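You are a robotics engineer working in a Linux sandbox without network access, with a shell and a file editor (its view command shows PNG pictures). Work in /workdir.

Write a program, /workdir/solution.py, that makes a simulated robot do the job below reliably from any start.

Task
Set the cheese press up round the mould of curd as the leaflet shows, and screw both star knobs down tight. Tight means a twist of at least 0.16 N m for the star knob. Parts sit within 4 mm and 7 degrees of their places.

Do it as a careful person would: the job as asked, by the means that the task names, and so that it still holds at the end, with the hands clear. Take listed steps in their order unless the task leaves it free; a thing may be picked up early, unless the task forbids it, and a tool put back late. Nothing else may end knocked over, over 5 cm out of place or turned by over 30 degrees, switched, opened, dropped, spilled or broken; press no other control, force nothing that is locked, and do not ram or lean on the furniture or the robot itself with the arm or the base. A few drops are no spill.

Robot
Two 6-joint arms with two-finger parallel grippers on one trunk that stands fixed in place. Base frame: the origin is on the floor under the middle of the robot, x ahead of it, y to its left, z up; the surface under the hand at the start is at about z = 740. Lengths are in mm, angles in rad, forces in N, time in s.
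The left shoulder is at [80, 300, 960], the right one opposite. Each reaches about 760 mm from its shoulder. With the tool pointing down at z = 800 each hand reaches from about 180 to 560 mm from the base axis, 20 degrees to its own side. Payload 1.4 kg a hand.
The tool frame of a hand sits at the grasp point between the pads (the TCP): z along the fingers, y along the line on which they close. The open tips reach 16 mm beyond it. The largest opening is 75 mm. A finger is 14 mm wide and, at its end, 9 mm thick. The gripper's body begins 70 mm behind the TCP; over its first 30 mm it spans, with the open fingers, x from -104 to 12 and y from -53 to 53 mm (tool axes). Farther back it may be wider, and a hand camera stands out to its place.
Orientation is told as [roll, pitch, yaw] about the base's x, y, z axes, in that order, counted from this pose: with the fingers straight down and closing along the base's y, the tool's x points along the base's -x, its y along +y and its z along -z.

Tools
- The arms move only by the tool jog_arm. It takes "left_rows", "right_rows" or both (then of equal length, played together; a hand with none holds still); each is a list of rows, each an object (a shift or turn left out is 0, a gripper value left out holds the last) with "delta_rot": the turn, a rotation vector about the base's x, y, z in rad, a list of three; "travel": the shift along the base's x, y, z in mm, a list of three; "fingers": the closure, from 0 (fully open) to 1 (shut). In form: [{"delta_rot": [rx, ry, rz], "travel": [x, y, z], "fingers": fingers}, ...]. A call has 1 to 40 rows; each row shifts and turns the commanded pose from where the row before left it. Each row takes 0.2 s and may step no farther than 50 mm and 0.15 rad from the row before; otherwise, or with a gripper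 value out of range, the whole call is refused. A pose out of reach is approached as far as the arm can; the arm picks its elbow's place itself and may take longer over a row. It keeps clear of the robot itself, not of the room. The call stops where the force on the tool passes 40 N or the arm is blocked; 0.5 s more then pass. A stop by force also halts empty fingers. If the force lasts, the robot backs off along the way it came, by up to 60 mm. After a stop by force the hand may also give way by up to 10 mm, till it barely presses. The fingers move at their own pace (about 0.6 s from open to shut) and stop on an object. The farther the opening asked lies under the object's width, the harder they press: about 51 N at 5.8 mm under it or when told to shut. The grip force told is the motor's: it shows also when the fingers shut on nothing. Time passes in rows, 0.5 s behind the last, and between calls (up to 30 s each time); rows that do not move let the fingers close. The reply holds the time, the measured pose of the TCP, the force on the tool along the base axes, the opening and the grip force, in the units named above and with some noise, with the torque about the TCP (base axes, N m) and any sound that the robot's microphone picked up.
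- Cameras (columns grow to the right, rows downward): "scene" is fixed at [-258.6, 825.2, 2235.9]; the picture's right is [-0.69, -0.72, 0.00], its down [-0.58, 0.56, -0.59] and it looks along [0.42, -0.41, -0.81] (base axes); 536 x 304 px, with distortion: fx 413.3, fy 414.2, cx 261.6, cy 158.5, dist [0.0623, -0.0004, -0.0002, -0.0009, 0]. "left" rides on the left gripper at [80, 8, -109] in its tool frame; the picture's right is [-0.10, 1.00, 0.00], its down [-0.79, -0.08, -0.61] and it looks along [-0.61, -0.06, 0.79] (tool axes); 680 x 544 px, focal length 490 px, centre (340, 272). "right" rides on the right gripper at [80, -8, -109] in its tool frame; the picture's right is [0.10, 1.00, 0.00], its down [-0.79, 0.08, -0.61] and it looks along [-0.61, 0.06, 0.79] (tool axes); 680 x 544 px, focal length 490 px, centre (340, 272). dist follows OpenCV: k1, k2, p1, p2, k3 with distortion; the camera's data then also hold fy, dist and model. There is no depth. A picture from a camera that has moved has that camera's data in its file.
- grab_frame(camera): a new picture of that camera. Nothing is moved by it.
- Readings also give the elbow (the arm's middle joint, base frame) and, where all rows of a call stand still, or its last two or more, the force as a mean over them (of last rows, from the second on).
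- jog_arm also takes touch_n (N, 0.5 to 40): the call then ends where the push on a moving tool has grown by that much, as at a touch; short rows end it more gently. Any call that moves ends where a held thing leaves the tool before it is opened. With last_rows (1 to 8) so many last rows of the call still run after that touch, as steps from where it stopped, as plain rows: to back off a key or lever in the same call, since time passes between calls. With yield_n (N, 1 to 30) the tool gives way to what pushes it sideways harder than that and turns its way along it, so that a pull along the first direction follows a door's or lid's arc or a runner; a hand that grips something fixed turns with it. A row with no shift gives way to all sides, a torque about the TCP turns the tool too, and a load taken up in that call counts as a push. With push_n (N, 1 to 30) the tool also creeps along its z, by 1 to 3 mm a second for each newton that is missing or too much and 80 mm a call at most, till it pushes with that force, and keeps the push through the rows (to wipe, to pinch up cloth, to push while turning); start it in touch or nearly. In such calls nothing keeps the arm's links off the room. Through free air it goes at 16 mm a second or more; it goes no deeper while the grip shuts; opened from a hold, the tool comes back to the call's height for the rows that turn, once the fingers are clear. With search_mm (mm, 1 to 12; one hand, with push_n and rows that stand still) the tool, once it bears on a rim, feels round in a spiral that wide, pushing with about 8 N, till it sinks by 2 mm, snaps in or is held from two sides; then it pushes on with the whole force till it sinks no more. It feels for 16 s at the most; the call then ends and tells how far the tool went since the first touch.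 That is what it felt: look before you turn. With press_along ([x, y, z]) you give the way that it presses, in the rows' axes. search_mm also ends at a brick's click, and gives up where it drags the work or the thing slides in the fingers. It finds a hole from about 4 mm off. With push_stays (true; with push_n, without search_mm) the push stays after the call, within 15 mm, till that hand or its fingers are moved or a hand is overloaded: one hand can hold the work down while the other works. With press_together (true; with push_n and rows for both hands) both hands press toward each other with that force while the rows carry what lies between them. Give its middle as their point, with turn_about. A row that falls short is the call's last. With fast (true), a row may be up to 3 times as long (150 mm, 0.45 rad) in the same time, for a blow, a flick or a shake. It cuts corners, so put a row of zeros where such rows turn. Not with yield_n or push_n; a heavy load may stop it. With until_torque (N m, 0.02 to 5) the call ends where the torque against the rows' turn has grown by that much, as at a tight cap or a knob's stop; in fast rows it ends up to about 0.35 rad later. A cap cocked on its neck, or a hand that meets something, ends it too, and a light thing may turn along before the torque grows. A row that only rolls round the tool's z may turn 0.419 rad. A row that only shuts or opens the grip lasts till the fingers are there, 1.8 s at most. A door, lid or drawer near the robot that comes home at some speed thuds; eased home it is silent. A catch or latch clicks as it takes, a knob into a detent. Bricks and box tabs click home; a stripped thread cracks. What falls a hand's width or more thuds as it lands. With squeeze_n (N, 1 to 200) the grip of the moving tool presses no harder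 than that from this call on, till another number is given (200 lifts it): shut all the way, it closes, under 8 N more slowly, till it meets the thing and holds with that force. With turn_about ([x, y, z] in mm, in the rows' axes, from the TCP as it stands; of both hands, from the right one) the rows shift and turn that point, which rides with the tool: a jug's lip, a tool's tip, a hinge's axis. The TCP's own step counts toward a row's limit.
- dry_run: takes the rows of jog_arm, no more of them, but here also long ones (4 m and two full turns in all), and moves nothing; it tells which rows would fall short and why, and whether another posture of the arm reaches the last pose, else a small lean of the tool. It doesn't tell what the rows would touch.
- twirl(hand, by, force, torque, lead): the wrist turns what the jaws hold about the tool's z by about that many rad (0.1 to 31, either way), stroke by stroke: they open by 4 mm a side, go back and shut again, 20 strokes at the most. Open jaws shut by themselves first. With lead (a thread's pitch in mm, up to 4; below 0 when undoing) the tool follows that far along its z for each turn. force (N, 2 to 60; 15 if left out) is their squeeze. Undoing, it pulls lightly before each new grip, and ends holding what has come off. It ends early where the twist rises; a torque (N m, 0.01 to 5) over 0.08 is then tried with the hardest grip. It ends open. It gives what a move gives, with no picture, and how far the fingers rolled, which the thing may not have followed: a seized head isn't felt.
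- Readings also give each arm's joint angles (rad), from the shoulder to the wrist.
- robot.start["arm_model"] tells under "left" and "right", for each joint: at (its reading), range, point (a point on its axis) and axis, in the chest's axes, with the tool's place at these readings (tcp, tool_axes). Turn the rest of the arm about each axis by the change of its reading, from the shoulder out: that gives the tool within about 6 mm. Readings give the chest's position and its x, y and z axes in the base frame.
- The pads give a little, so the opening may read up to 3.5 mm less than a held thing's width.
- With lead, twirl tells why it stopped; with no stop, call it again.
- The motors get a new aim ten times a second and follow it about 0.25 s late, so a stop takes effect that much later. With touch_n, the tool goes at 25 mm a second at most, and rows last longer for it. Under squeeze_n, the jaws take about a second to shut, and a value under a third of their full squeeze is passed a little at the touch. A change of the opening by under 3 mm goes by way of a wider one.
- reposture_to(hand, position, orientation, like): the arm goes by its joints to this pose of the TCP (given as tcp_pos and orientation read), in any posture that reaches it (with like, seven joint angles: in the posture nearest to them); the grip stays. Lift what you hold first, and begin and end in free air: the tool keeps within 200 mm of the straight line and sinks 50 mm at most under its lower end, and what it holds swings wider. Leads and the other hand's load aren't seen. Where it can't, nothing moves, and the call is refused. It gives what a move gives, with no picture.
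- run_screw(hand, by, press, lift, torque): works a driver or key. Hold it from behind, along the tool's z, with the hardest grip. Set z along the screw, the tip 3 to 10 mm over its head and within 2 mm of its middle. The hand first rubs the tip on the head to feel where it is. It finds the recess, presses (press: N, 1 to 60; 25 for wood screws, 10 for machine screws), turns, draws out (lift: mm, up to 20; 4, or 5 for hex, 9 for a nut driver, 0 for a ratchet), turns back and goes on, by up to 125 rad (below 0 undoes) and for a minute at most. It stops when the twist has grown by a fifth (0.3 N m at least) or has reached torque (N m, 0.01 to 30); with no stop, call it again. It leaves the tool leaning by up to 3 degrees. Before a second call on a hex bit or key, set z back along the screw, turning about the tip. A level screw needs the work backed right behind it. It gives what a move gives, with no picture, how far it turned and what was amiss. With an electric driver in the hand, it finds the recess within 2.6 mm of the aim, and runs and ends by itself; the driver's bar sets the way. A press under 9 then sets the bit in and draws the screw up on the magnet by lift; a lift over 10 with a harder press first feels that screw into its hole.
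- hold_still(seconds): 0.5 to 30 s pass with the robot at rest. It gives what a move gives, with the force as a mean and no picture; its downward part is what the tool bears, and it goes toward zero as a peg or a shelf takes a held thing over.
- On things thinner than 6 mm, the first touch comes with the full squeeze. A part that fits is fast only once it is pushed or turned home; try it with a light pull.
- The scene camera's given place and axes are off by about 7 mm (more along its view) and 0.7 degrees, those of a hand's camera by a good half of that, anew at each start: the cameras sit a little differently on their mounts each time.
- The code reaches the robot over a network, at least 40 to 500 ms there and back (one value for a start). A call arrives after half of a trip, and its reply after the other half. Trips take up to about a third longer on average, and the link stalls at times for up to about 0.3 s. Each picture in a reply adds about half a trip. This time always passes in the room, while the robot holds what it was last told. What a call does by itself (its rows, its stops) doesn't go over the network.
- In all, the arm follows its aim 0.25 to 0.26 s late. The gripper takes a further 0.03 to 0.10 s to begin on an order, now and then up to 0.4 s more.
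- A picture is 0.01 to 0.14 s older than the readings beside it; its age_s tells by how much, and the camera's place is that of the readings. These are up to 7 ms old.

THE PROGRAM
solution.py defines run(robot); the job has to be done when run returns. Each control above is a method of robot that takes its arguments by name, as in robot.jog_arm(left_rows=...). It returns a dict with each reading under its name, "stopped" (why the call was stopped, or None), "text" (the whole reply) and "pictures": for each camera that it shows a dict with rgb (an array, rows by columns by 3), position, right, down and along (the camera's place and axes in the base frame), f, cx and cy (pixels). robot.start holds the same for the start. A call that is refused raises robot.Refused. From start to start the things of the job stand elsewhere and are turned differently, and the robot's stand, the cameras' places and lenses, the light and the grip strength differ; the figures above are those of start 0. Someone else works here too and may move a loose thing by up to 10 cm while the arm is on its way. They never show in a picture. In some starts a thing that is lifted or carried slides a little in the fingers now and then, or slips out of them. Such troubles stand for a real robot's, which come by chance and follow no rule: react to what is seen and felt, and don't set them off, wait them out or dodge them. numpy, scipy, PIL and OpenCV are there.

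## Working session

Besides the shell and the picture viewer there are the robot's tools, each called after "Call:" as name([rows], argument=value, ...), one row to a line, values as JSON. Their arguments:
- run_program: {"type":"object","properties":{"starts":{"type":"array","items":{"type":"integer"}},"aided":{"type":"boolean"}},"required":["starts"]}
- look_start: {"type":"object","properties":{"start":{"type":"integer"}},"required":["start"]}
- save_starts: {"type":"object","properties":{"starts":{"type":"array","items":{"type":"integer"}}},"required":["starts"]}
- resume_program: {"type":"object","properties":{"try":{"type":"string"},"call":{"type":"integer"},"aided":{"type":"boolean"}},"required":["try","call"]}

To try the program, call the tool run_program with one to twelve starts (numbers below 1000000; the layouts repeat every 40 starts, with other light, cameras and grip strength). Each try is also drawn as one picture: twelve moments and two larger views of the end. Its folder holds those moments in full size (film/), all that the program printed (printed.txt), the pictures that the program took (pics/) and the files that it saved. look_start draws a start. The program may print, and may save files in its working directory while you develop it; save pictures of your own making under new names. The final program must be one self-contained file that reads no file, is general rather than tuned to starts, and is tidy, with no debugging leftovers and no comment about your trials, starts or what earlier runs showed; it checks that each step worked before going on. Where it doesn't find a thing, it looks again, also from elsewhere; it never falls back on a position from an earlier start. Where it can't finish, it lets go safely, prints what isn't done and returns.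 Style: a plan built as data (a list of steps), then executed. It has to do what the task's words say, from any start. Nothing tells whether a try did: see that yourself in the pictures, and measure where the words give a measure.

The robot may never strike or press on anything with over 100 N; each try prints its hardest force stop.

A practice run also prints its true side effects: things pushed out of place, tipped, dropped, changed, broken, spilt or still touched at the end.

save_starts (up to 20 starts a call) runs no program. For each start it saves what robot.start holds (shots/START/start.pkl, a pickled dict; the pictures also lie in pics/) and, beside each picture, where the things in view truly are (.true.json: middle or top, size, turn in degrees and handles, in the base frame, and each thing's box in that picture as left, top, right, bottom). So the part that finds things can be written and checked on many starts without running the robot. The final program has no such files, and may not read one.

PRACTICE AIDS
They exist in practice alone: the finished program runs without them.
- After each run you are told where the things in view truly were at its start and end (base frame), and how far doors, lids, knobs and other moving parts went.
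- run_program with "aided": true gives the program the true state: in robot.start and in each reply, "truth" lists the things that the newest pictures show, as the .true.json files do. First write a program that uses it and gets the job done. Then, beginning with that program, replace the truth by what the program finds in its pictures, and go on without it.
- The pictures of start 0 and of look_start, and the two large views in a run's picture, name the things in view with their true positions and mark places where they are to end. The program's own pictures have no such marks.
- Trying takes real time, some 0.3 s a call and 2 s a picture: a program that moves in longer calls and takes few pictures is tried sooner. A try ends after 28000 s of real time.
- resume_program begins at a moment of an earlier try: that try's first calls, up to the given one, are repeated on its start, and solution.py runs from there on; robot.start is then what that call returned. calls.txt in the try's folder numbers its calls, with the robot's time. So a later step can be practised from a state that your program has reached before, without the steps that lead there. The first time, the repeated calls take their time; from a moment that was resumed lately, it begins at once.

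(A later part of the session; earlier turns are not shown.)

```bash
cd /workdir; cat src/a_kin.py src/b_shapes.py src/c_parts.py
```

```text
"""Sets up the cheese press as its leaflet shows and screws both star knobs tight.

The hand cameras do all the finding. Each arm is first calibrated on the press itself; every part is then
measured on the table, again in the fingers, and against its place before it is lowered.
Lengths are in mm, angles in rad. A body's origin is the middle of its underside.
"""
from contextlib import suppress
from copy import copy
from dataclasses import dataclass
from functools import lru_cache
from itertools import compress, islice, product

import cv2
import numpy as np
from scipy.optimize import least_squares
from scipy.sparse.csgraph import dijkstra
from scipy.spatial import ConvexHull
from scipy.spatial.transform import Rotation

TABLE = 740.0
AHEAD, LEFT, UP = np.eye(3)
DEG = np.pi / 180
SIDES = {"left": 1, "right": -1}


class Trouble(Exception):
    """A step did not work out."""


# ---------------------------------------------------------------- geometry and kinematics

def unit(v):
    return v / np.linalg.norm(v, axis=-1, keepdims=True)


def dot(a, b):
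    return (a * b).sum(-1, keepdims=True)


def turn(rotvec):
    return cv2.Rodrigues(np.asarray(rotvec, float))[0]


def rotvec(R):
    return Rotation.from_matrix(R).as_rotvec()


def yawed(angle):
    return turn(UP * angle)


def heading(v):
    return np.arctan2(v[1], v[0])


def wrap(angle, period=2 * np.pi):
    return (angle + period / 2) % period - period / 2


def lean(R):
    """The angle between a body's axis and the vertical."""
    return np.arccos(np.clip(R[2, 2], -1, 1))


FINGERS_DOWN = np.diag([-1.0, 1.0, -1.0])


def tool_axes(yaw, tilt, roll=0.0):
    """The tool leaning by tilt from straight down toward the heading yaw, closing level unless rolled."""
    return yawed(yaw) @ turn([0, -tilt, 0]) @ yawed(roll) @ FINGERS_DOWN


@dataclass
class Pose:
    p: np.ndarray
    R: np.ndarray

    def __matmul__(self, other):
        return Pose(self.p + (self.R @ other.p[..., None])[..., 0], self.R @ other.R)

    def inverse(self):
        return Pose(-self.R.T @ self.p, self.R.T)

    def world(self, points):
        return np.asarray(points, float) @ self.R.T + self.p

    def local(self, points):
        return (points - self.p) @ self.R

    def shifted(self, by):
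        return Pose(self.p + by, self.R)

    def swung(self, angle, centre):
        """Turned about the vertical through centre."""
        return Pose(centre + yawed(angle) @ (self.p - centre), yawed(angle) @ self.R)

    def way_to(self, other, step, angle_step):
        """Evenly spaced poses up to the other one."""
        shift, spin = other.p - self.p, rotvec(other.R @ self.R.T)
        n = int(np.ceil(max(np.linalg.norm(shift) / step, np.linalg.norm(spin) / angle_step, 1)))
        return [Pose(self.p + shift * k / n, turn(spin * k / n) @ self.R) for k in range(1, n + 1)]


def upright(x, y, z=TABLE, yaw=0.0):
    return Pose(np.array([x, y, z], float), yawed(yaw))


def spun(pose, angle):
    """Turned about its own axis."""
    return Pose(pose.p, pose.R @ yawed(angle))


def stacked(poses):
    """Many poses as one, for working on all of them at once."""
    return Pose(np.array([pose.p for pose in poses]), np.array([pose.R for pose in poses]))


ORIGIN = upright(0, 0, 0)

UPPER_ARM, FOREARM, ELBOW_ZERO, WRIST = 264.0, 252.24, 0.2401, 74.0
TOOL_SIDE, TOOL_LENGTH = 44.0, 166.3
JOINT_LOW = np.array([-2.4, -1.3, 0.68, -1.45, 0.25, -1.95])
JOINT_HIGH = np.array([2.4, 1.9, 2.85, 1.45, 2.89, 1.95])
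HOME_JOINTS = np.array([0, 0.473, 1.623, 1.049, np.pi / 2, 0])
SAG = np.array([0, 1.0e-3, 1.2e-3, 5e-3, 15e-3, 0])  # rad per N m of gravity torque


def arm_base(side):
    return np.array([60.0, 300.0 * SIDES[side], 960.0])


def forward(side, q):
    """The tool's pose, and the places of the elbow and both wrist joints."""
    s, q = SIDES[side], q.T[..., None]
    out, across = np.cos(q[0]) * AHEAD - s * np.sin(q[0]) * LEFT, s * np.sin(q[0]) * AHEAD + np.cos(q[0]) * LEFT
    fore, tilt = q[1] + q[2] - ELBOW_ZERO, np.pi - q[1] - q[2] - q[3]
    swing, roll = s * (q[4] - np.pi / 2), -s * q[5]
    down, back = np.sin(tilt) * out - np.cos(tilt) * UP, -np.cos(tilt) * out - np.sin(tilt) * UP
    elbow = arm_base(side) + 20 * out + UPPER_ARM * (np.sin(q[1]) * out + np.cos(q[1]) * UP)
    wrist = elbow + FOREARM * (np.sin(fore) * out + np.cos(fore) * UP)
    knuckle = wrist + WRIST * down
    z, sideways = np.cos(swing) * down + np.sin(swing) * across, np.cos(swing) * across - np.sin(swing) * down
    x, y = np.cos(roll) * back + np.sin(roll) * sideways, np.cos(roll) * sideways - np.sin(roll) * back
    return Pose(knuckle + TOOL_LENGTH * z + TOOL_SIDE * x, np.stack([x, y, z], -1)), np.array([elbow, wrist, knuckle])


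def joints_for(side, tool):
    """The joint angles for a tool pose; beyond the arm's length, those of the stretched arm."""
    s, (x, y, z) = SIDES[side], (tool.R[..., k] for k in range(3))
    knuckle = tool.p - TOOL_LENGTH * z - TOOL_SIDE * x - arm_base(side)
    azimuth = np.arctan2(dot(knuckle, LEFT), dot(knuckle, AHEAD))
    out, across = np.cos(azimuth) * AHEAD + np.sin(azimuth) * LEFT, np.cos(azimuth) * LEFT - np.sin(azimuth) * AHEAD
    tilt, swing = np.arctan2(dot(z, out), -dot(z, UP)), np.arcsin(dot(z, across).clip(-1, 1))
    a, b = dot(knuckle, out) - 20 - WRIST * np.sin(tilt), dot(knuckle, UP) + WRIST * np.cos(tilt)
    bend = np.arccos(((a * a + b * b - UPPER_ARM ** 2 - FOREARM ** 2) / (2 * UPPER_ARM * FOREARM)).clip(-1, 1))
    shoulder = np.arctan2(a, b) - np.arctan2(FOREARM * np.sin(bend), UPPER_ARM + FOREARM * np.cos(bend))
    elbow, back = bend + ELBOW_ZERO, -np.cos(tilt) * out - np.sin(tilt) * UP
    return np.concatenate([-s * azimuth, shoulder, elbow, np.pi - tilt - shoulder - elbow, np.pi / 2 + s * swing,
                           -s * np.arctan2(-dot(back, y), dot(back, x))], -1)


def gravity_torques(q):
    q = q.T
    tilt, swing = np.pi - q[1] - q[2] - q[3], q[4] - np.pi / 2
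    wrist = np.sin(tilt) * (0.94 + 0.52 * np.cos(swing))
    elbow, none = wrist + 4.8 * np.sin(q[1] + q[2] - ELBOW_ZERO), 0 * wrist
    return np.array([none, elbow + 7.8 * np.sin(q[1]), elbow, wrist, -0.52 * np.sin(swing) * np.cos(tilt), none]).T


class ArmModel:
    """Links what an arm reads to where its tool and camera truly are."""

    # The usual size and the spread of: the joints' offsets, the camera's shift and turn, the tool's error in the
    # home posture, the base's lean, and the tool's shift on the wrist
    USUAL = np.r_[np.zeros(12), -1.1, 0, 0.6, 0, -0.0175, 0.5, 0, -1.3]
    SPREAD = np.r_[0.007, 0.006, 0.007, 0.04, 0.03, 0.045, [3.5] * 3, [0.004] * 3, 1, 1, 1.3, 0.0045, 0.0065, [1.1] * 3]

    def __init__(self, side):
        k = -SIDES[side]
        axes = np.array([[0.0976 * k, 0.9952, 0], [-0.7869, 0.0772 * k, -0.6122], [-0.6093, 0.0597 * k, 0.7907]])
        self.side = side
        self.given_mount = Pose(np.array([80, -7.8 * k, -109.2]), Rotation.from_matrix(axes.T).as_matrix())
        self.set_errors(self.USUAL)

    def set_errors(self, errors):
        self.errors, self.base, self.tip = errors, Pose(np.zeros(3), turn([*errors[15:17], 0])), upright(*errors[17:])
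        self.base.p = errors[12:15] + forward(self.side, HOME_JOINTS)[0].p - self.true_tool(HOME_JOINTS).p
        self.mount = Pose(self.given_mount.p + errors[6:9], turn(errors[9:12]) @ self.given_mount.R)

    def true_tool(self, q):
        return self.base @ forward(self.side, q + self.errors[:6] + SAG * gravity_torques(q))[0] @ self.tip

    def true_joints(self, true_tool):
        return joints_for(self.side, self.base.inverse() @ true_tool @ self.tip.inverse())

    def joints(self, true_tool):
        """The joint readings at which the tool truly has this pose."""
        q = self.true_joints(true_tool) - self.errors[:6]
        return q - SAG * gravity_torques(q - SAG * gravity_torques(q))


# ---------------------------------------------------------------- solids and their visible edges

def signed_distance(*excess):
    """The distance to a solid, from how far points lie beyond each of its bounds."""
    excess = np.array(excess)
    return np.minimum(excess.max(0), 0) + np.sqrt((np.maximum(excess, 0) ** 2).sum(0))


def span_between(start, way, low, high):
    """Where rays enter and leave a layer, as fractions of their way."""
    way = np.where(np.abs(way) < 1e-6, 1e-6, way)
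    a, b = (low + 0.2 - start) / way, (high - 0.2 - start) / way
    return np.minimum(a, b), np.maximum(a, b)


def span_in_circle(start, way, radius):
    a, b = (way ** 2).sum(1) + 1e-9, way @ start
    half = np.sqrt(np.maximum(b * b - a * (start @ start - radius ** 2), 0))
    return (-b - half) / a, (-b + half) / a


@dataclass
class Drum:
    """An upright cylinder, or with a bore a tube."""
    radius: float
    low: float
    high: float
    bore: float = 0.0
    at: tuple = (0.0, 0.0)

    @property
    def reach(self):
        return np.hypot(np.hypot(*self.at) + self.radius, self.high)

    def distance(self, points):
        r, z = np.hypot(points[:, 0] - self.at[0], points[:, 1] - self.at[1]), points[:, 2]
        across = np.maximum(r - self.radius, self.bore - r) if self.bore else r - self.radius
        return signed_distance(across, np.maximum(self.low - z, z - self.high))

    def hides(self, eye, points):
        way, start = points - eye, eye[:2] - self.at
        a, b = span_between(eye[2], way[:, 2], self.low, self.high)
        c, d = span_in_circle(start, way[:, :2], self.radius - 0.2)
        enter, leave = np.maximum(np.maximum(a, c), 0), np.minimum(np.minimum(b, d), 1)
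        if not self.bore:
            return enter < leave
        c, d = span_in_circle(start, way[:, :2], self.bore + 0.2)
        return (enter < leave) & ((enter < c) | (leave > d))


class Box:
    def __init__(self, low, high, frame=ORIGIN):
        self.low, self.high, self.frame = np.array(low, float), np.array(high, float), frame
        self.corners = frame.world(list(product(*zip(low, high))))
        self.reach = np.linalg.norm(self.corners, axis=1).max()

    def distance(self, points):
        points = self.frame.local(points)
        return signed_distance(*np.maximum(self.low - points, points - self.high).T)

    def hides(self, eye, points):
        a, b = span_between(self.frame.local(eye), (points - eye) @ self.frame.R, self.low, self.high)
        return np.maximum(a.max(1), 0) < np.minimum(b.min(1), 1)

    def edges(self, spacing=6.0):
        pairs = [[i, i | bit] for i in range(8) for bit in (1, 2, 4) if not i & bit]
        return np.vstack([path(self.corners[pair], spacing) for pair in pairs])


class Hull:
    """The convex solid round some points."""

    def __init__(self, points):
        self.faces, self.reach = ConvexHull(points).equations, np.linalg.norm(points, axis=1).max()

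    def hides(self, eye, points):
        outside, inward = self.faces[:, :3] @ eye + self.faces[:, 3], (eye - points) @ self.faces[:, :3].T
        crossing = outside / np.where(np.abs(inward) < 1e-9, 1e-9, inward)
        return np.where(inward > -1e-9, crossing, 0).max(1) < np.where(inward > -1e-9, 1, crossing).min(1).clip(max=1)


def path(corners, spacing=3.0, weight=1.0):
    """Edge samples along a polyline: rows of point, direction and weight."""
    corners, rows = np.array(corners, float), []
    for a, b in zip(corners, corners[1:]):
        n = int(np.ceil(np.linalg.norm(b - a) / spacing))
        rows.append(np.c_[a + np.outer(np.arange(n) + 0.5, b - a) / n, np.tile([*unit(b - a), weight], (n, 1))])
    return np.vstack(rows)


def ring(radius, z, at=(0, 0), weight=1.0):
    n = int(np.clip(3 * radius, 12, 72))
    a = np.arange(n) * 2 * np.pi / n
    return np.c_[at[0] + radius * np.cos(a), at[1] + radius * np.sin(a), np.full(n, z),
                 -np.sin(a), np.cos(a), np.zeros(n), np.full(n, weight)]


def flanks(drum, eye):
    """Edge samples along the two sides of a drum's silhouette."""
    toward = eye[:2] - drum.at
    half = np.arccos(min(drum.radius / np.linalg.norm(toward), 1))
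    n = int(np.clip((drum.high - drum.low) / 2.5, 3, 36))
    z = np.tile(drum.low + (drum.high - drum.low) * (np.arange(n) + 0.5) / n, 2)
    a = np.repeat(heading(toward) + np.array([-half, half]), n)
    return np.c_[drum.at + drum.radius * np.c_[np.cos(a), np.sin(a)], z, np.tile([0, 0, 1, 1], (2 * n, 1))]


class Shape:
    def __init__(self, solids, marks, rounds=()):
        self.solids, self.marks, self.rounds = solids, np.vstack([np.zeros((0, 7)), *marks]), rounds
        self.reach = max((solid.reach for solid in solids), default=0)

    def edges(self, eye):
        return np.vstack([self.marks] + [flanks(drum, eye) for drum in self.rounds])


class Coil(Shape):
    """A right-handed helix of round wire, of which only the silhouette counts."""

    def __init__(self, radius, wire, low, high, turns):
        super().__init__([Drum(radius, low + 3.5 * wire, high - 3.5 * wire)], [])
        a = np.linspace(0, 2 * np.pi * turns, int(36 * turns) + 1)
        self.line = np.c_[radius * np.cos(a), radius * np.sin(a), np.linspace(low + wire, high - wire, len(a))]
        self.along, self.wire = unit(np.gradient(self.line, axis=0)), wire

    def edges(self, eye):
        sight = self.line - eye
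        aside = self.wire * unit(np.cross(self.along, sight))
        aside, line = np.vstack([aside, -aside]), np.tile(self.line, (2, 1))
        misses = (sight ** 2).sum(1) - (unit(line + 1.5 * aside - eye) @ sight.T) ** 2
        outermost = misses.min(1) > 1.4 * self.wire ** 2
        return np.c_[line + aside, np.tile(self.along, (2, 1)), np.ones(len(line))][outermost]


class Star(Shape):
    """A head with six lobes on a hub."""

    def __init__(self, radius, hub, low, high):
        a = np.arange(37) * 10 * DEG
        self.rim = (radius - 2.4 * (1 - np.cos(6 * a)))[:, None] * np.c_[np.cos(a), np.sin(a)]
        self.low, self.high, hub = low, high, Drum(hub, 0, low)
        lobes = [Drum(4.6, low, high, at=at * (1 - 5 / radius)) for at in self.rim[:-1:6]]
        rims = [path(np.c_[self.rim, np.full(37, z)], 9) for z in (low, high)]
        super().__init__([hub, Drum(radius - 5, low, high), *lobes], [*rims, ring(hub.radius, 0)], [hub])

    def edges(self, eye):
        bearings = wrap(heading((self.rim - eye[:2]).T) - heading(-eye))
        sides = self.rim[[bearings.argmin(), bearings.argmax()]]
        return np.vstack([super().edges(eye)] + [path([(*at, self.low), (*at, self.high)], 2) for at in sides])


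@dataclass
class Body:
    shape: Shape
    pose: Pose

    def distance(self, points):
        points = self.pose.local(points)
        return np.min([solid.distance(points) for solid in self.shape.solids], axis=0)

    def hides(self, eye, points):
        eye, points = self.pose.local(eye), self.pose.local(points)
        return np.any([np.zeros(len(points))] + [solid.hides(eye, points) for solid in self.shape.solids], axis=0)


class Group:
    """Bodies that count as one shape."""

    def __init__(self, bodies):
        self.solids = bodies

    def edges(self, eye):
        rows = [(body.pose, body.shape.edges(body.pose.local(eye))) for body in self.solids]
        return np.vstack([np.c_[pose.world(e[:, :3]), e[:, 3:6] @ pose.R.T, e[:, 6]] for pose, e in rows])


# ---------------------------------------------------------------- the gripper, the press and its parts

FINGER_BACK = np.array([[6, 2.1, 15.6], [4.6, 7.8, -10.3], [6.1, 18.6, -40.2]])
FINGER_FRONT = np.array([[6, 0, 15.6], [-6.4, 0, 15.5], [-24.1, 0.5, -3.7], [-48, 1.6, -34.7]])


def both_fingers(points, opening):
    return [(np.asarray(points) + [0, opening / 2, 0]) * [1, sign, 1] for sign in (1, -1)]


def finger_shape(opening):
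    return Shape([], [path(edge) for line in (FINGER_BACK, FINGER_FRONT) for edge in both_fingers(line, opening)])


def gripper_pieces(side, opening):
    """Convex pieces that together cover what a hand's camera sees of its gripper."""
    tip = [*FINGER_BACK[:2], *FINGER_FRONT[:3]]
    root = [FINGER_BACK[1], FINGER_FRONT[2], (4.6, 0, -10.3), (-56, 1.9, -45), (7, 24, -53), (7, 24, -75), (7, 0, -75)]
    rack = np.array(list(product((8, -30), (opening / 2 - 37, opening / 2 + 24), (-60, -80))))
    return both_fingers(tip, opening) + both_fingers(root, opening) + [rack * [1, SIDES[side], 1]]


PALE_WOOD = ((28, 38), (0.26, 0.55), (0.45, 9))  # hue, saturation, brightness against the table's
BOARD = np.array([69.7, 112, 21.8])
RODS, ROD_TOP = [(0, 88), (0, -88)], 212.0
PEGS, SCREWS = list(product((47.4, -47.4), repeat=2)), list(product((56, -56), (98, -98)))


def press_shape():
    board = Box(BOARD * [-1, -1, 0.1], BOARD)
    rods = [drum for at in RODS for drum in (Drum(4.9, 27, 160, at=at), Drum(4.6, 160, ROD_TOP, at=at))]
    flanges = [Drum(9, BOARD[2], 27, at=at) for at in RODS]
    pegs = [Drum(3.6, BOARD[2], 34, at=at) for at in PEGS]
    marks = [ring(r, z, at, 0.5) for r, z in ((9, 27), (3.3, ROD_TOP)) for at in RODS]
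    marks += [ring(4, BOARD[2], at, 0.5) for at in SCREWS]
    rounds = rods + [Drum(3.6, BOARD[2], 30, at=at) for at in PEGS]
    return Shape([board, *rods, *flanges, *pegs], [board.edges(), *marks], rounds)


PRESS = press_shape()


@dataclass(eq=False)
class Part:
    """A kind of loose part: how it looks and how it is held."""
    name: str
    shape: Shape
    radius: float
    height: float
    colour: tuple  # hue, saturation and brightness ranges
    patch: tuple  # half length, half width and height of the patch that has this colour
    period: float  # the turn after which it looks the same; 0 if it is round
    width: float  # between the pads
    grips: tuple  # where the pads' middle goes, for a tool that heads along the part's x
    count: int = 1
    least_tilt: float = -np.inf  # of the tool that brings it to its place

    @property
    def bulk(self):
        """The shape that the hands keep clear of."""
        return Shape([Drum(self.radius, 0, self.height)], []) if self.radius < 25 else self.shape


def tray_shape():
    wall = Drum(62, 0, 21.6, 58)
    ribs = [Box((45.3, -2, 5), (58, 2, 12.6), upright(0, 0, 0, k * 60 * DEG)) for k in range(6)]
    rings = [ring(62, 21.6), ring(58, 21.6), ring(62, 1.8, weight=0.4), ring(58, 5, weight=0.5)]
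    return Shape([wall, Drum(62, 0, 5), *ribs], rings + [rib.edges(5) * [1, 1, 1, 1, 1, 1, 0.4] for rib in ribs], [wall])


def mould_shape():
    wall = Drum(44, 0, 77.5, 40.3)
    rings = [ring(44, 77.5), ring(41.4, 77.5, weight=0.6), ring(44, 1.8), ring(40.3, 51, weight=0.4)]
    return Shape([wall, Drum(44, 0, 51)], rings, [wall])


def follower_shape():
    disc, stem = Drum(38.8, 0, 10.8), Drum(11.7, 10.8, 41.3)
    rings = [ring(38.8, 10.8), ring(38.8, 1.5), ring(11.7, 10.8), ring(7.2, 46)]
    return Shape([disc, stem, Drum(7.2, 10.8, 46)], rings, [disc, stem])


def bar_shape():
    bar = Box((-106, -17.8, 0), (106, 17.8, 17.7))
    return Shape([bar], [bar.edges()] + [ring(r, 17.7, at[::-1]) for at in RODS for r in (9.7, 7.8)])


def sleeve(radius, low, high, bore=0.0):
    drum = Drum(radius, low, high, bore)
    return Shape([drum], [ring(radius, low), ring(radius, high)] + [ring(bore, high)] * bool(bore), [drum])


def leaflet_shape():
    """An A3 sheet on a wedge, in the sheet's own frame, with the large picture of the press from above."""
    frames = [[(0, y0, z0), (0, y1, z0), (0, y1, z1), (0, y0, z1), (0, y0, z0)]
              for y0, y1, z0, z1 in ((-210, 210, 2, 297), (-155, -44, 12, 81))]
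    return Shape([Box((0, -210, 0), (180, 210, 297))], [path(frames[0], 12), path(frames[1], 5)])


LEAFLET, LEAFLET_LEAN = leaflet_shape(), Pose(np.zeros(3), turn([0, 27 * DEG, 0]))
DARK_WOOD, YELLOW = ((10, 28), (0.25, 0.7), (0.1, 9)), ((33, 58), (0.5, 1), (0.2, 9))
TRAY = Part("whey tray", tray_shape(), 62, 22, ((213, 236), (0.28, 1), (0.1, 9)), (62, 62, 14), 60 * DEG,
            4, ((-4, 60, 17), (-4, -60, 17)))
MOULD = Part("mould", mould_shape(), 44, 78, ((24, 56), (0.09, 0.3), (0.4, 9)), (38, 38, 66), 0,
             4, ((-2, 42, 70), (-2, -42, 70), (4, 41, 73), (4, -41, 73)))
FOLLOWER = Part("follower", follower_shape(), 39, 46, YELLOW, (39, 39, 8), 0, 22.5, ((0, 0, 35),))
BLOCK = Part("pusher block", sleeve(25.7, 0.5, 41.5), 26, 42, DARK_WOOD, (26, 26, 21), 0, 52, ((0, 0, 28), (0, 0, 34)))
BAR = Part("bar", bar_shape(), 108, 18, DARK_WOOD, (106, 18, 14), np.pi,
           36, ((0, 0, 14), (-30, 0, 14), (-55, 0, 14), (-85, 0, 14)))
SPRING = Part("spring", Coil(8.6, 1.65, -0.7, 32.7, 6), 11, 32, ((90, 170), (0.16, 1), (0.1, 9)), (11, 11, 16),
              2 * np.pi, 21, ((0, 0, 21), (-3, 0, 28)), count=2)
COLLAR = Part("collar", sleeve(14.4, 0, 15.8, 6.9), 14.5, 16, YELLOW, (14, 14, 8), 0,
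              29, ((0, 0, 14), (-3, 0, 16)), count=2)
KNOB = Part("star knob", Star(21, 10.4, 12.3, 27.6), 21, 28, ((0, 360), (0, 0.35), (0, 0.68)), (19, 19, 20),
            60 * DEG, 38, ((4, 0, 19), (0, 0, 23)), count=2, least_tilt=40 * DEG)
```

```bash
cd /workdir; cat src/d_vision.py src/e_calib.py src/f_find.py
```

```text
# ---------------------------------------------------------------- pictures

EDGE_CONTRAST = 2.0
OPPONENT_COLOURS = np.array([[33, 34, 33], [110, -110, 0], [55, 55, -110]], np.float32)


def sample(image, pixels):
    pixels = np.asarray(pixels, np.float32)
    if pixels.ndim == 2:
        return sample(image, pixels[:, None])[:, 0]
    return cv2.remap(image, pixels[..., 0], pixels[..., 1], cv2.INTER_LINEAR)


def table_grey(rgb):
    """The colour of the bare table in a picture that shows much of it."""
    colours = rgb[::4, ::4].reshape(-1, 3) + 4.0
    colours = colours[(colours.mean(1) > 70) & (colours.mean(1) < 235)]
    tints, tint = np.log(colours[:, [0, 2]] / colours[:, [1]]), np.array([0.03, -0.04])
    for spread in (0.15, 0.1, 0.06):
        near = np.linalg.norm(tints - tint, axis=1) < spread
        tint = np.median(tints[near], axis=0)
    return np.median(colours[near, 1]) * np.exp([tint[0], 0, tint[1]])


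def in_colour(hsv, colour):
    return cv2.inRange(hsv, *zip(*np.array(colour, float))) // 255


class View:
    """A hand camera's picture, with the readings that place it."""

    def __init__(self, picture, model, joints, opening, grey):
        self.model, self.joints, self.opening = model, joints, opening
        self.focal, self.centre = picture["f"], np.array([picture["cx"], picture["cy"]]) - 0.5
        balanced = (picture["rgb"] / grey).astype(np.float32)
        self.hsv = cv2.cvtColor(cv2.blur(balanced, (3, 3)), cv2.COLOR_RGB2HSV)
        self.tones = cv2.transform(np.sqrt(cv2.GaussianBlur(balanced, (0, 0), 0.7) + 0.05), OPPONENT_COLOURS)
        self.place()

    def place(self, margin=4):
        """Takes the camera's pose from the arm's model and masks the gripper."""
        self.tool = self.model.true_tool(self.joints)
        self.camera = self.tool @ self.model.mount
        covered = np.zeros(self.hsv.shape[:2], np.uint8)
        for piece in gripper_pieces(self.model.side, self.opening):
            hull = cv2.convexHull(self.project(self.tool.world(piece)).round().astype(np.int32))
            cv2.fillConvexPoly(covered, hull, 1)
        covered[-30:] = 1
        self.free = 1 - cv2.dilate(covered, np.ones((2 * margin + 1,) * 2, np.uint8)).astype(np.float32)
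        self.in_front = []

    def between_fingers(self):
        """The same view for a thing in the grip, which may stand before the fingers as well as behind them."""
        view = copy(self)
        view.free = np.ones_like(self.free)
        pieces = gripper_pieces(self.model.side, self.opening + 3)
        view.in_front = [Body(Shape([Hull(piece) for piece in pieces], []), self.tool)]
        return view

    def project(self, points, camera=None):
        ahead = (camera or self.camera).local(points)
        return self.focal * ahead[..., :2] / np.maximum(ahead[..., 2:], 1) + self.centre

    def on_level(self, pixels, z):
        """Where the rays of these pixels meet the height z."""
        flat = (np.asarray(pixels, float) - self.centre) / self.focal
        rays = np.concatenate([flat, np.ones_like(flat[..., :1])], axis=-1) @ self.camera.R.T
        return self.camera.p + rays * (z - self.camera.p[2]) / np.minimum(rays[..., 2:], -1e-3)

    def shows(self, points, others=()):
        seen = sample(self.free, self.project(points)) > 0.99
        for body in (*others, *self.in_front):
            seen &= ~body.hides(self.camera.p, points)
        return seen

    def outline(self, body, others=()):
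        """The body's edge samples in sight: points, pixels, normals in the picture, weights."""
        edges = body.shape.edges(body.pose.local(self.camera.p))
        edges = edges[self.shows(body.pose.world(edges[:, :3]), [body, *others])]
        points = body.pose.world(edges[:, :3])
        pixels = self.project(points)
        along = self.project(points + 0.1 * edges[:, 3:6] @ body.pose.R.T) - pixels
        return points, pixels, unit(along[:, ::-1] * [-1, 1] + 1e-12), edges[:, 6]

    def nearest_edges(self, pixels, normals, blur):
        """How far along each normal the likeliest edge lies, and how clear it is (0 to 1)."""
        reach = np.ceil(2.5 * blur) + 1
        offsets = np.arange(-reach, reach + 0.1, 0.5)
        lines = pixels[:, None] + offsets[:, None] * normals[:, None]
        beside = (normals[:, ::-1] * [1, -1])[:, None]
        tones = sum(sample(self.tones, lines + k * beside) for k in (-1.5, 0, 1.5)) / 3
        step = np.linalg.norm(tones[:, 2:] - tones[:, :-2], axis=2)
        before, middle, after = step[:, :-2], step[:, 1:-1], step[:, 2:]
        peaks = (middle >= before) & (middle > after) & (sample(self.free, lines)[:, 2:-2] > 0.99)
        clear = peaks * middle ** 2 / (middle ** 2 + EDGE_CONTRAST ** 2)
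        fine = offsets[2:-2] + 0.25 * np.clip((before - after) / np.minimum(before - 2 * middle + after, -1e-6), -1, 1)
        best = np.arange(len(pixels)), (clear * np.exp(-0.5 * (offsets[2:-2] / (1.5 * blur)) ** 2)).argmax(1)
        return fine[best], clear[best]

    def on_edges(self, pixels, normals, weights, blur=1.0):
        """For each try (a column of pixels), the share of an outline that lies on edges."""
        smooth, across = cv2.GaussianBlur(self.tones, (0, 0), blur), normals[:, None].astype(np.float32)
        step = sample(smooth, pixels + across) - sample(smooth, pixels - across)
        step, counted = np.einsum("ijk,ijk->ij", step, step) * blur / 4, sample(self.free, pixels) * weights[:, None]
        return (counted * step / (step + EDGE_CONTRAST ** 2)).sum(0) / (counted.sum(0) + 0.15 * weights.sum())


@dataclass
class Match:
    pose: Pose
    score: float  # the share of the outline in sight that lies on edges
    samples: int  # how much of the outline is in sight
    stray: float = 0.0  # how unlikely the pose was beforehand

    @property
    def merit(self):
        return self.score - 0.008 * self.stray


def fit(view, body, spread, others=(), frame=None, start=None):
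    """Lays a body's outline on a picture's edges.

    spread tells how far the body may be off: three shifts and three turns in frame (the base's axes at the
    body if left out). The search begins at the pose start.
    """
    frame = frame or Pose(body.pose.p, np.eye(3))
    first = frame.inverse() @ (start or body.pose) @ body.pose.inverse() @ frame
    prior, x = np.diag(np.maximum(spread, 1e-6) ** -2.0), np.r_[first.p, rotvec(first.R)]

    def moved():
        return frame @ Pose(x[:3], turn(x[3:])) @ frame.inverse() @ body.pose

    for blur in (5, 3.5, 2.5, 1.5, 1, 1)[bool(start):]:
        points, pixels, normals, weights = view.outline(Body(body.shape, moved()), others)
        if len(points) < 6:
            return Match(body.pose, 0.0, 0)
        gaps, clear = view.nearest_edges(pixels, normals, blur)
        slope = np.stack([((view.project(points + 0.01 * axis) - pixels) * normals).sum(1) * 100
                          for axis in frame.R.T], axis=1)
        slope, change = np.c_[slope, np.cross(frame.local(points) - x[:3], slope)], np.zeros(6)
        for tolerance in (1, 0.7, 0.5, 0.5):
            trust = weights * clear / (1 + ((gaps - slope @ change) / (tolerance * blur)) ** 2) ** 2 / (2 * blur) ** 2
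            change = np.linalg.solve(slope.T @ (slope * trust[:, None]) + prior, slope.T @ (trust * gaps) - prior @ x)
        x = x + change
    agrees = np.abs(gaps - slope @ change) < 1.2
    return Match(moved(), float((weights * clear * agrees).sum() / weights.sum()), len(points), x @ prior @ x)


def likely_starts(view, body, spread, others, frame, colour, count):
    """Tries a body's outline at many poses within spread; returns the best few, each with how well it fits."""
    frame, outline = frame or Pose(body.pose.p, np.eye(3)), view.outline(body, others)
    if len(outline[0]) < 6:
        return []
    points, _, normals, weights = (column[::len(column) // 90 + 1] for column in outline)
    moves = np.random.default_rng(0).normal(size=(700 * count, 6))
    likely, moves = -0.004 * (moves ** 2).sum(1), moves * spread
    turns = Rotation.from_rotvec(moves[:, 3:]).as_matrix()
    pixels = view.project(frame.world((turns @ frame.local(points).T).transpose(2, 0, 1) + moves[:, :3]))
    pixels, starts = pixels.astype(np.float32), []
    likely += view.on_edges(pixels, normals, weights, np.clip(pixels[0].std(0).mean() / 7, 1, 2.5))
    if colour:
        likely += 0.4 * sample(in_colour(view.hsv, colour), 0.9 * pixels + 0.1 * pixels.mean(0)).mean(0)
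    for _ in range(count):
        k = likely.argmax()
        starts.append((likely[k], body, frame @ Pose(moves[k, :3], turns[k]) @ frame.inverse() @ body.pose))
        likely[np.abs(pixels[::8] - pixels[::8, [k]]).mean((0, 2)) < 2.5] = -np.inf
    return starts


def fit_widely(view, shape, guesses, spread, others=(), frame=None, colour=None, count=5):
    """Like fit, for a thing that may be off by much more than the width of its edges; returns several matches."""
    bodies = [Body(shape, guess) for guess in guesses]
    edges = bodies[0].pose.world(shape.edges(bodies[0].pose.local(view.camera.p))[:, :3])
    cloud = edges + np.random.default_rng(0).normal(size=edges.shape) * max(spread[:3])
    others = [other for other in others if other.hides(view.camera.p, np.vstack([edges, cloud])).any()]
    starts = [start for body in bodies
              for start in likely_starts(view, body, spread, others, frame, colour, max(count // len(bodies), 2))]
    starts = sorted(starts, key=lambda start: -start[0])[:count] + [(0, bodies[0], None)]
    return [fit(view, body, spread, others, frame, start) for _, body, start in starts]


# ---------------------------------------------------------------- calibration on the press

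@dataclass(eq=False)
class Sighting:
    """Pixels at which a view shows known points of the press, or of the fingers."""
    view: View
    points: np.ndarray
    pixels: np.ndarray
    of_press: bool


def sighting(view, body, frame, of_press):
    points, pixels = view.outline(body)[:2]
    some = np.linspace(0, len(points) - 1, 24).astype(int)
    return Sighting(view, frame.local(points[some]), pixels[some], of_press)


def sight_fingers(view):
    """Finds the open fingers in a picture; None if they are not plain to see."""
    view.free[:] = 1
    fingers = finger_shape(view.opening)
    best = max(fit_widely(view, fingers, [view.tool], [6] * 3 + [0.004] * 3, count=12), key=lambda match: match.score)
    return sighting(view, Body(fingers, best.pose), best.pose, False) if best.score > 0.7 else None


def find_board(view):
    """The rough pose of the press, from the patch of pale wood that is most like its board."""
    wood = cv2.morphologyEx(in_colour(view.hsv, PALE_WOOD), cv2.MORPH_OPEN, np.ones((5, 5)))
    grid = np.stack(np.meshgrid(np.arange(150, 850, 4.0), np.arange(-500, 500, 4.0), TABLE + BOARD[2]), -1)[:, :, 0]
    votes = sample((2 * wood.astype(np.float32) - 1) * view.free, view.project(grid))
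    around = np.stack(np.meshgrid(*[np.arange(-136, 137, 4.0)] * 2, 0.0), -1)[:, :, 0]
    best, pose = 700, None
    for yaw in np.arange(-30, 31, 2) * DEG:
        board = (np.abs(around @ yawed(yaw)) < BOARD + 2).all(-1).astype(np.float32)
        total = cv2.filter2D(votes, -1, board, borderType=cv2.BORDER_CONSTANT)
        if total.max() > best:
            best, pose = total.max(), upright(*grid.reshape(-1, 3)[total.argmax(), :2], yaw=yaw)
    return pose


def snap_to_studs(view, pose):
    """Corrects a rough pose of the press by the pegs and screws that dot its board."""
    wood = cv2.morphologyEx(in_colour(view.hsv, PALE_WOOD), cv2.MORPH_OPEN, np.ones((2, 2)))
    count, labels, stats, centres = cv2.connectedComponentsWithStats(1 - wood, connectivity=4)
    dots = {True: [], False: []}
    for k in np.flatnonzero((stats[:, 4] > 15) & (stats[:, 4] < 900)):
        scale = view.focal / np.linalg.norm(view.on_level(centres[k], TABLE + BOARD[2]) - view.camera.p)
        if 12 < stats[k, 4] / scale ** 2 < 170 and stats[k, 2:4].max() < 20 * scale:
            saturation, value = np.median(view.hsv[labels == k], axis=0)[1:]
            dots[bool(value < 0.65 and saturation > 0.3)].append(centres[k])
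    studs = [((*at, BOARD[2] + 5), True) for at in PEGS] + [((*at, BOARD[2]), False) for at in SCREWS]
    spread, x = np.array([15, 15, 12, 0.07, 0.07, 0.07]), np.zeros(6)

    def moved(x):
        return Pose(pose.p + x[:3], turn(x[3:]) @ pose.R)

    for gate in (24, 14, 6):
        pairs = []
        for stud, dark in studs:
            place = moved(x).world(stud)
            gaps = [np.linalg.norm(view.on_level(dot, place[2]) - place) for dot in dots[dark]]
            if min(gaps, default=gate) < gate:
                pairs.append((stud, dots[dark][np.argmin(gaps)]))
        if len(pairs) < 3:
            break
        points, pixels = map(np.array, zip(*pairs))
        x = least_squares(lambda x: np.r_[(view.project(moved(x).world(points)) - pixels).ravel(), x / spread],
                          x, loss="soft_l1", x_scale=spread).x
    return moved(x)


def sight_press(view, rough):
    """Finds the press in a picture, near a rough pose; None if it is not plain to see."""
    best = max((fit(view, Body(PRESS, pose), [10, 10, 10, 0.07, 0.07, 0.07])
                for pose in (snap_to_studs(view, rough), rough)), key=lambda match: match.score)
    return sighting(view, Body(PRESS, best.pose), best.pose, True) if best.score > 0.74 and best.samples > 110 else None


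def calibrate(models, sightings, press):
    """Sets the arms' errors so that all sightings agree; returns the press's pose and each sighting's miss."""
    size = len(ArmModel.SPREAD)

    def misses(x):
        for k, model in enumerate(models):
            model.set_errors(x[3 + k * size:3 + (k + 1) * size].copy())
        result = []
        for seen in sightings:
            tool = seen.view.model.true_tool(seen.view.joints)
            frame = upright(x[0], x[1], yaw=x[2]) if seen.of_press else tool
            result.append(seen.view.project(frame.world(seen.points), tool @ seen.view.model.mount) - seen.pixels)
        return np.array(result)

    spread = np.concatenate([[200, 200, 0.5]] + [ArmModel.SPREAD] * len(models))
    start = np.concatenate([[*press.p[:2], heading(press.R[:, 0])]] + [model.errors for model in models])
    expected = np.concatenate([start[:3]] + [ArmModel.USUAL] * len(models))
    noise = np.array([4.0 if seen.of_press else 1.0 for seen in sightings])[:, None, None]
    x = least_squares(lambda x: np.r_[(misses(x) / noise).ravel(), (x - expected) / spread], start,
                      x_scale=spread, loss="soft_l1", f_scale=1.5, ftol=1e-4).x
    return upright(x[0], x[1], yaw=x[2]), np.sqrt((misses(x) ** 2).sum(2).mean(1))


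def find_leaflet(views, press):
    """The pose of the leaflet that stands behind the press."""
    shifts = np.array(list(product(np.arange(60, 150, 2.5), np.arange(-280, 281, 2.5), [0]))) @ press.R.T
    tries = []
    for yaw in np.arange(-6, 7, 1.5) * DEG:
        sheet, total = press @ upright(0, 0, 0, yaw) @ LEAFLET_LEAN, 0
        points, along = sheet.world(LEAFLET.marks[::2, :3]), LEAFLET.marks[::2, 3:6] @ sheet.R.T
        for view in views:
            middle = points + shifts.mean(0)
            normals = unit((view.project(middle + along) - view.project(middle))[:, ::-1] * [-1, 1] + 1e-9)
            total = total + view.on_edges(view.project(points[:, None] + shifts), normals, np.ones(len(points)))
        tries.append((total.max(), sheet.shifted(shifts[total.argmax()])))
    return max(tries, key=lambda entry: entry[0])[1]


# ---------------------------------------------------------------- finding parts

GRID = 3.0
TABLE_GRID = np.stack(np.meshgrid(np.arange(150, 880, GRID), np.arange(-640, 640, GRID), TABLE), -1)[:, :, 0]


def colour_spots(view, part, others):
    """Rough poses of patches on the table that have the part's colour and size, the likeliest first."""
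    length, width, height = part.patch
    pixels = view.project(TABLE_GRID + UP * height)
    seen = sample(view.free, pixels)
    coloured = sample(in_colour(view.hsv, part.colour).astype(np.float32), pixels) * seen
    reach = GRID * np.ceil((length + 24) / GRID)
    around = np.stack(np.meshgrid(*[np.arange(-reach, reach + 1, GRID)] * 2, 0.0), -1)[:, :, 0]
    yaws, scores = np.arange(0, 180, 4 if length > width else 180) * DEG, []
    for yaw in yaws:
        if length > width:
            beyond = (np.abs(around @ yawed(yaw))[..., :2] - [length, width]).max(-1)
        else:
            beyond = np.linalg.norm(around, axis=-1) - width
        inside, rim = beyond < 0, (beyond > 4) & (beyond < 14 + height / 4)
        kernel = (inside / inside.sum() - 0.9 * rim / rim.sum()).astype(np.float32)
        scores.append(cv2.filter2D(coloured, -1, kernel, borderType=cv2.BORDER_CONSTANT))
    score, spots = np.max(scores, axis=0), []
    for _ in range(10):
        cell = np.unravel_index(score.argmax(), score.shape)
        if score[cell] < 0.3:
            break
        spot = Pose(TABLE_GRID[cell], yawed(yaws[np.argmax([s[cell] for s in scores])]))
        score[np.linalg.norm(TABLE_GRID - spot.p, axis=-1) < length + 12] = 0
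        if not any(body.hides(view.camera.p, spot.p[None] + UP * height)[0] for body in others):
            spots.append(spot)
    return spots


def colour_fill(coloured, view, body, others):
    """How much more of the coloured pixels there are within a body's outline than just outside."""
    def filled(pixels):
        return cv2.fillConvexPoly(np.zeros_like(coloured), cv2.convexHull(pixels.round().astype(np.int32)), 1)

    whole = filled(view.project(body.pose.world(body.shape.edges(body.pose.local(view.camera.p))[:, :3])))
    pixels, free = view.outline(body, others)[1], view.free.astype(np.uint8)
    if len(pixels) < 6:
        return 0.0
    inside, outside = filled(pixels), cv2.dilate(whole, np.ones((15, 15))) - cv2.dilate(whole, np.ones((5, 5)))
    return cv2.mean(coloured, inside & free)[0] - cv2.mean(coloured, outside & free)[0]


def share_in_sight(view, body, others):
    """How much of a body's outline is neither hidden by other things nor outside the picture."""
    points = body.pose.world(body.shape.edges(body.pose.local(view.camera.p))[:, :3])
    return view.shows(points[~body.hides(view.camera.p, points)], others).mean()


def all_ways_round(part, pose):
    """A pose, and those of the same part turned about its axis."""
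    count = {SPRING: 8, TRAY: 4, KNOB: 4}.get(part, 1)
    return [spun(pose, part.period * k / count) for k in range(count)]


def resting_spread(part, doubt):
    return [doubt, doubt, min(1 + doubt / 3, 2.5), 0.003, 0.003, {BAR: 0.006 * doubt, SPRING: 0.1}.get(part, 0.1 * part.period)]


def match_part(view, part, guesses, spread, others, frame=None):
    """The best match for a part within spread of the guessed poses; None if the picture does not show it there."""
    colour, coloured = part is not MOULD and part.colour, in_colour(view.hsv, part.colour)
    fills = [(colour_fill(coloured, view, Body(part.shape, match.pose), others) if colour else 0.45, match)
             for match in fit_widely(view, part.shape, guesses, spread, others, frame, colour)]
    fill, best = max(fills, key=lambda entry: entry[1].merit + 0.4 * entry[0])
    return best if best.score > 0.45 and best.score + fill > 1 and best.samples > 15 else None
```

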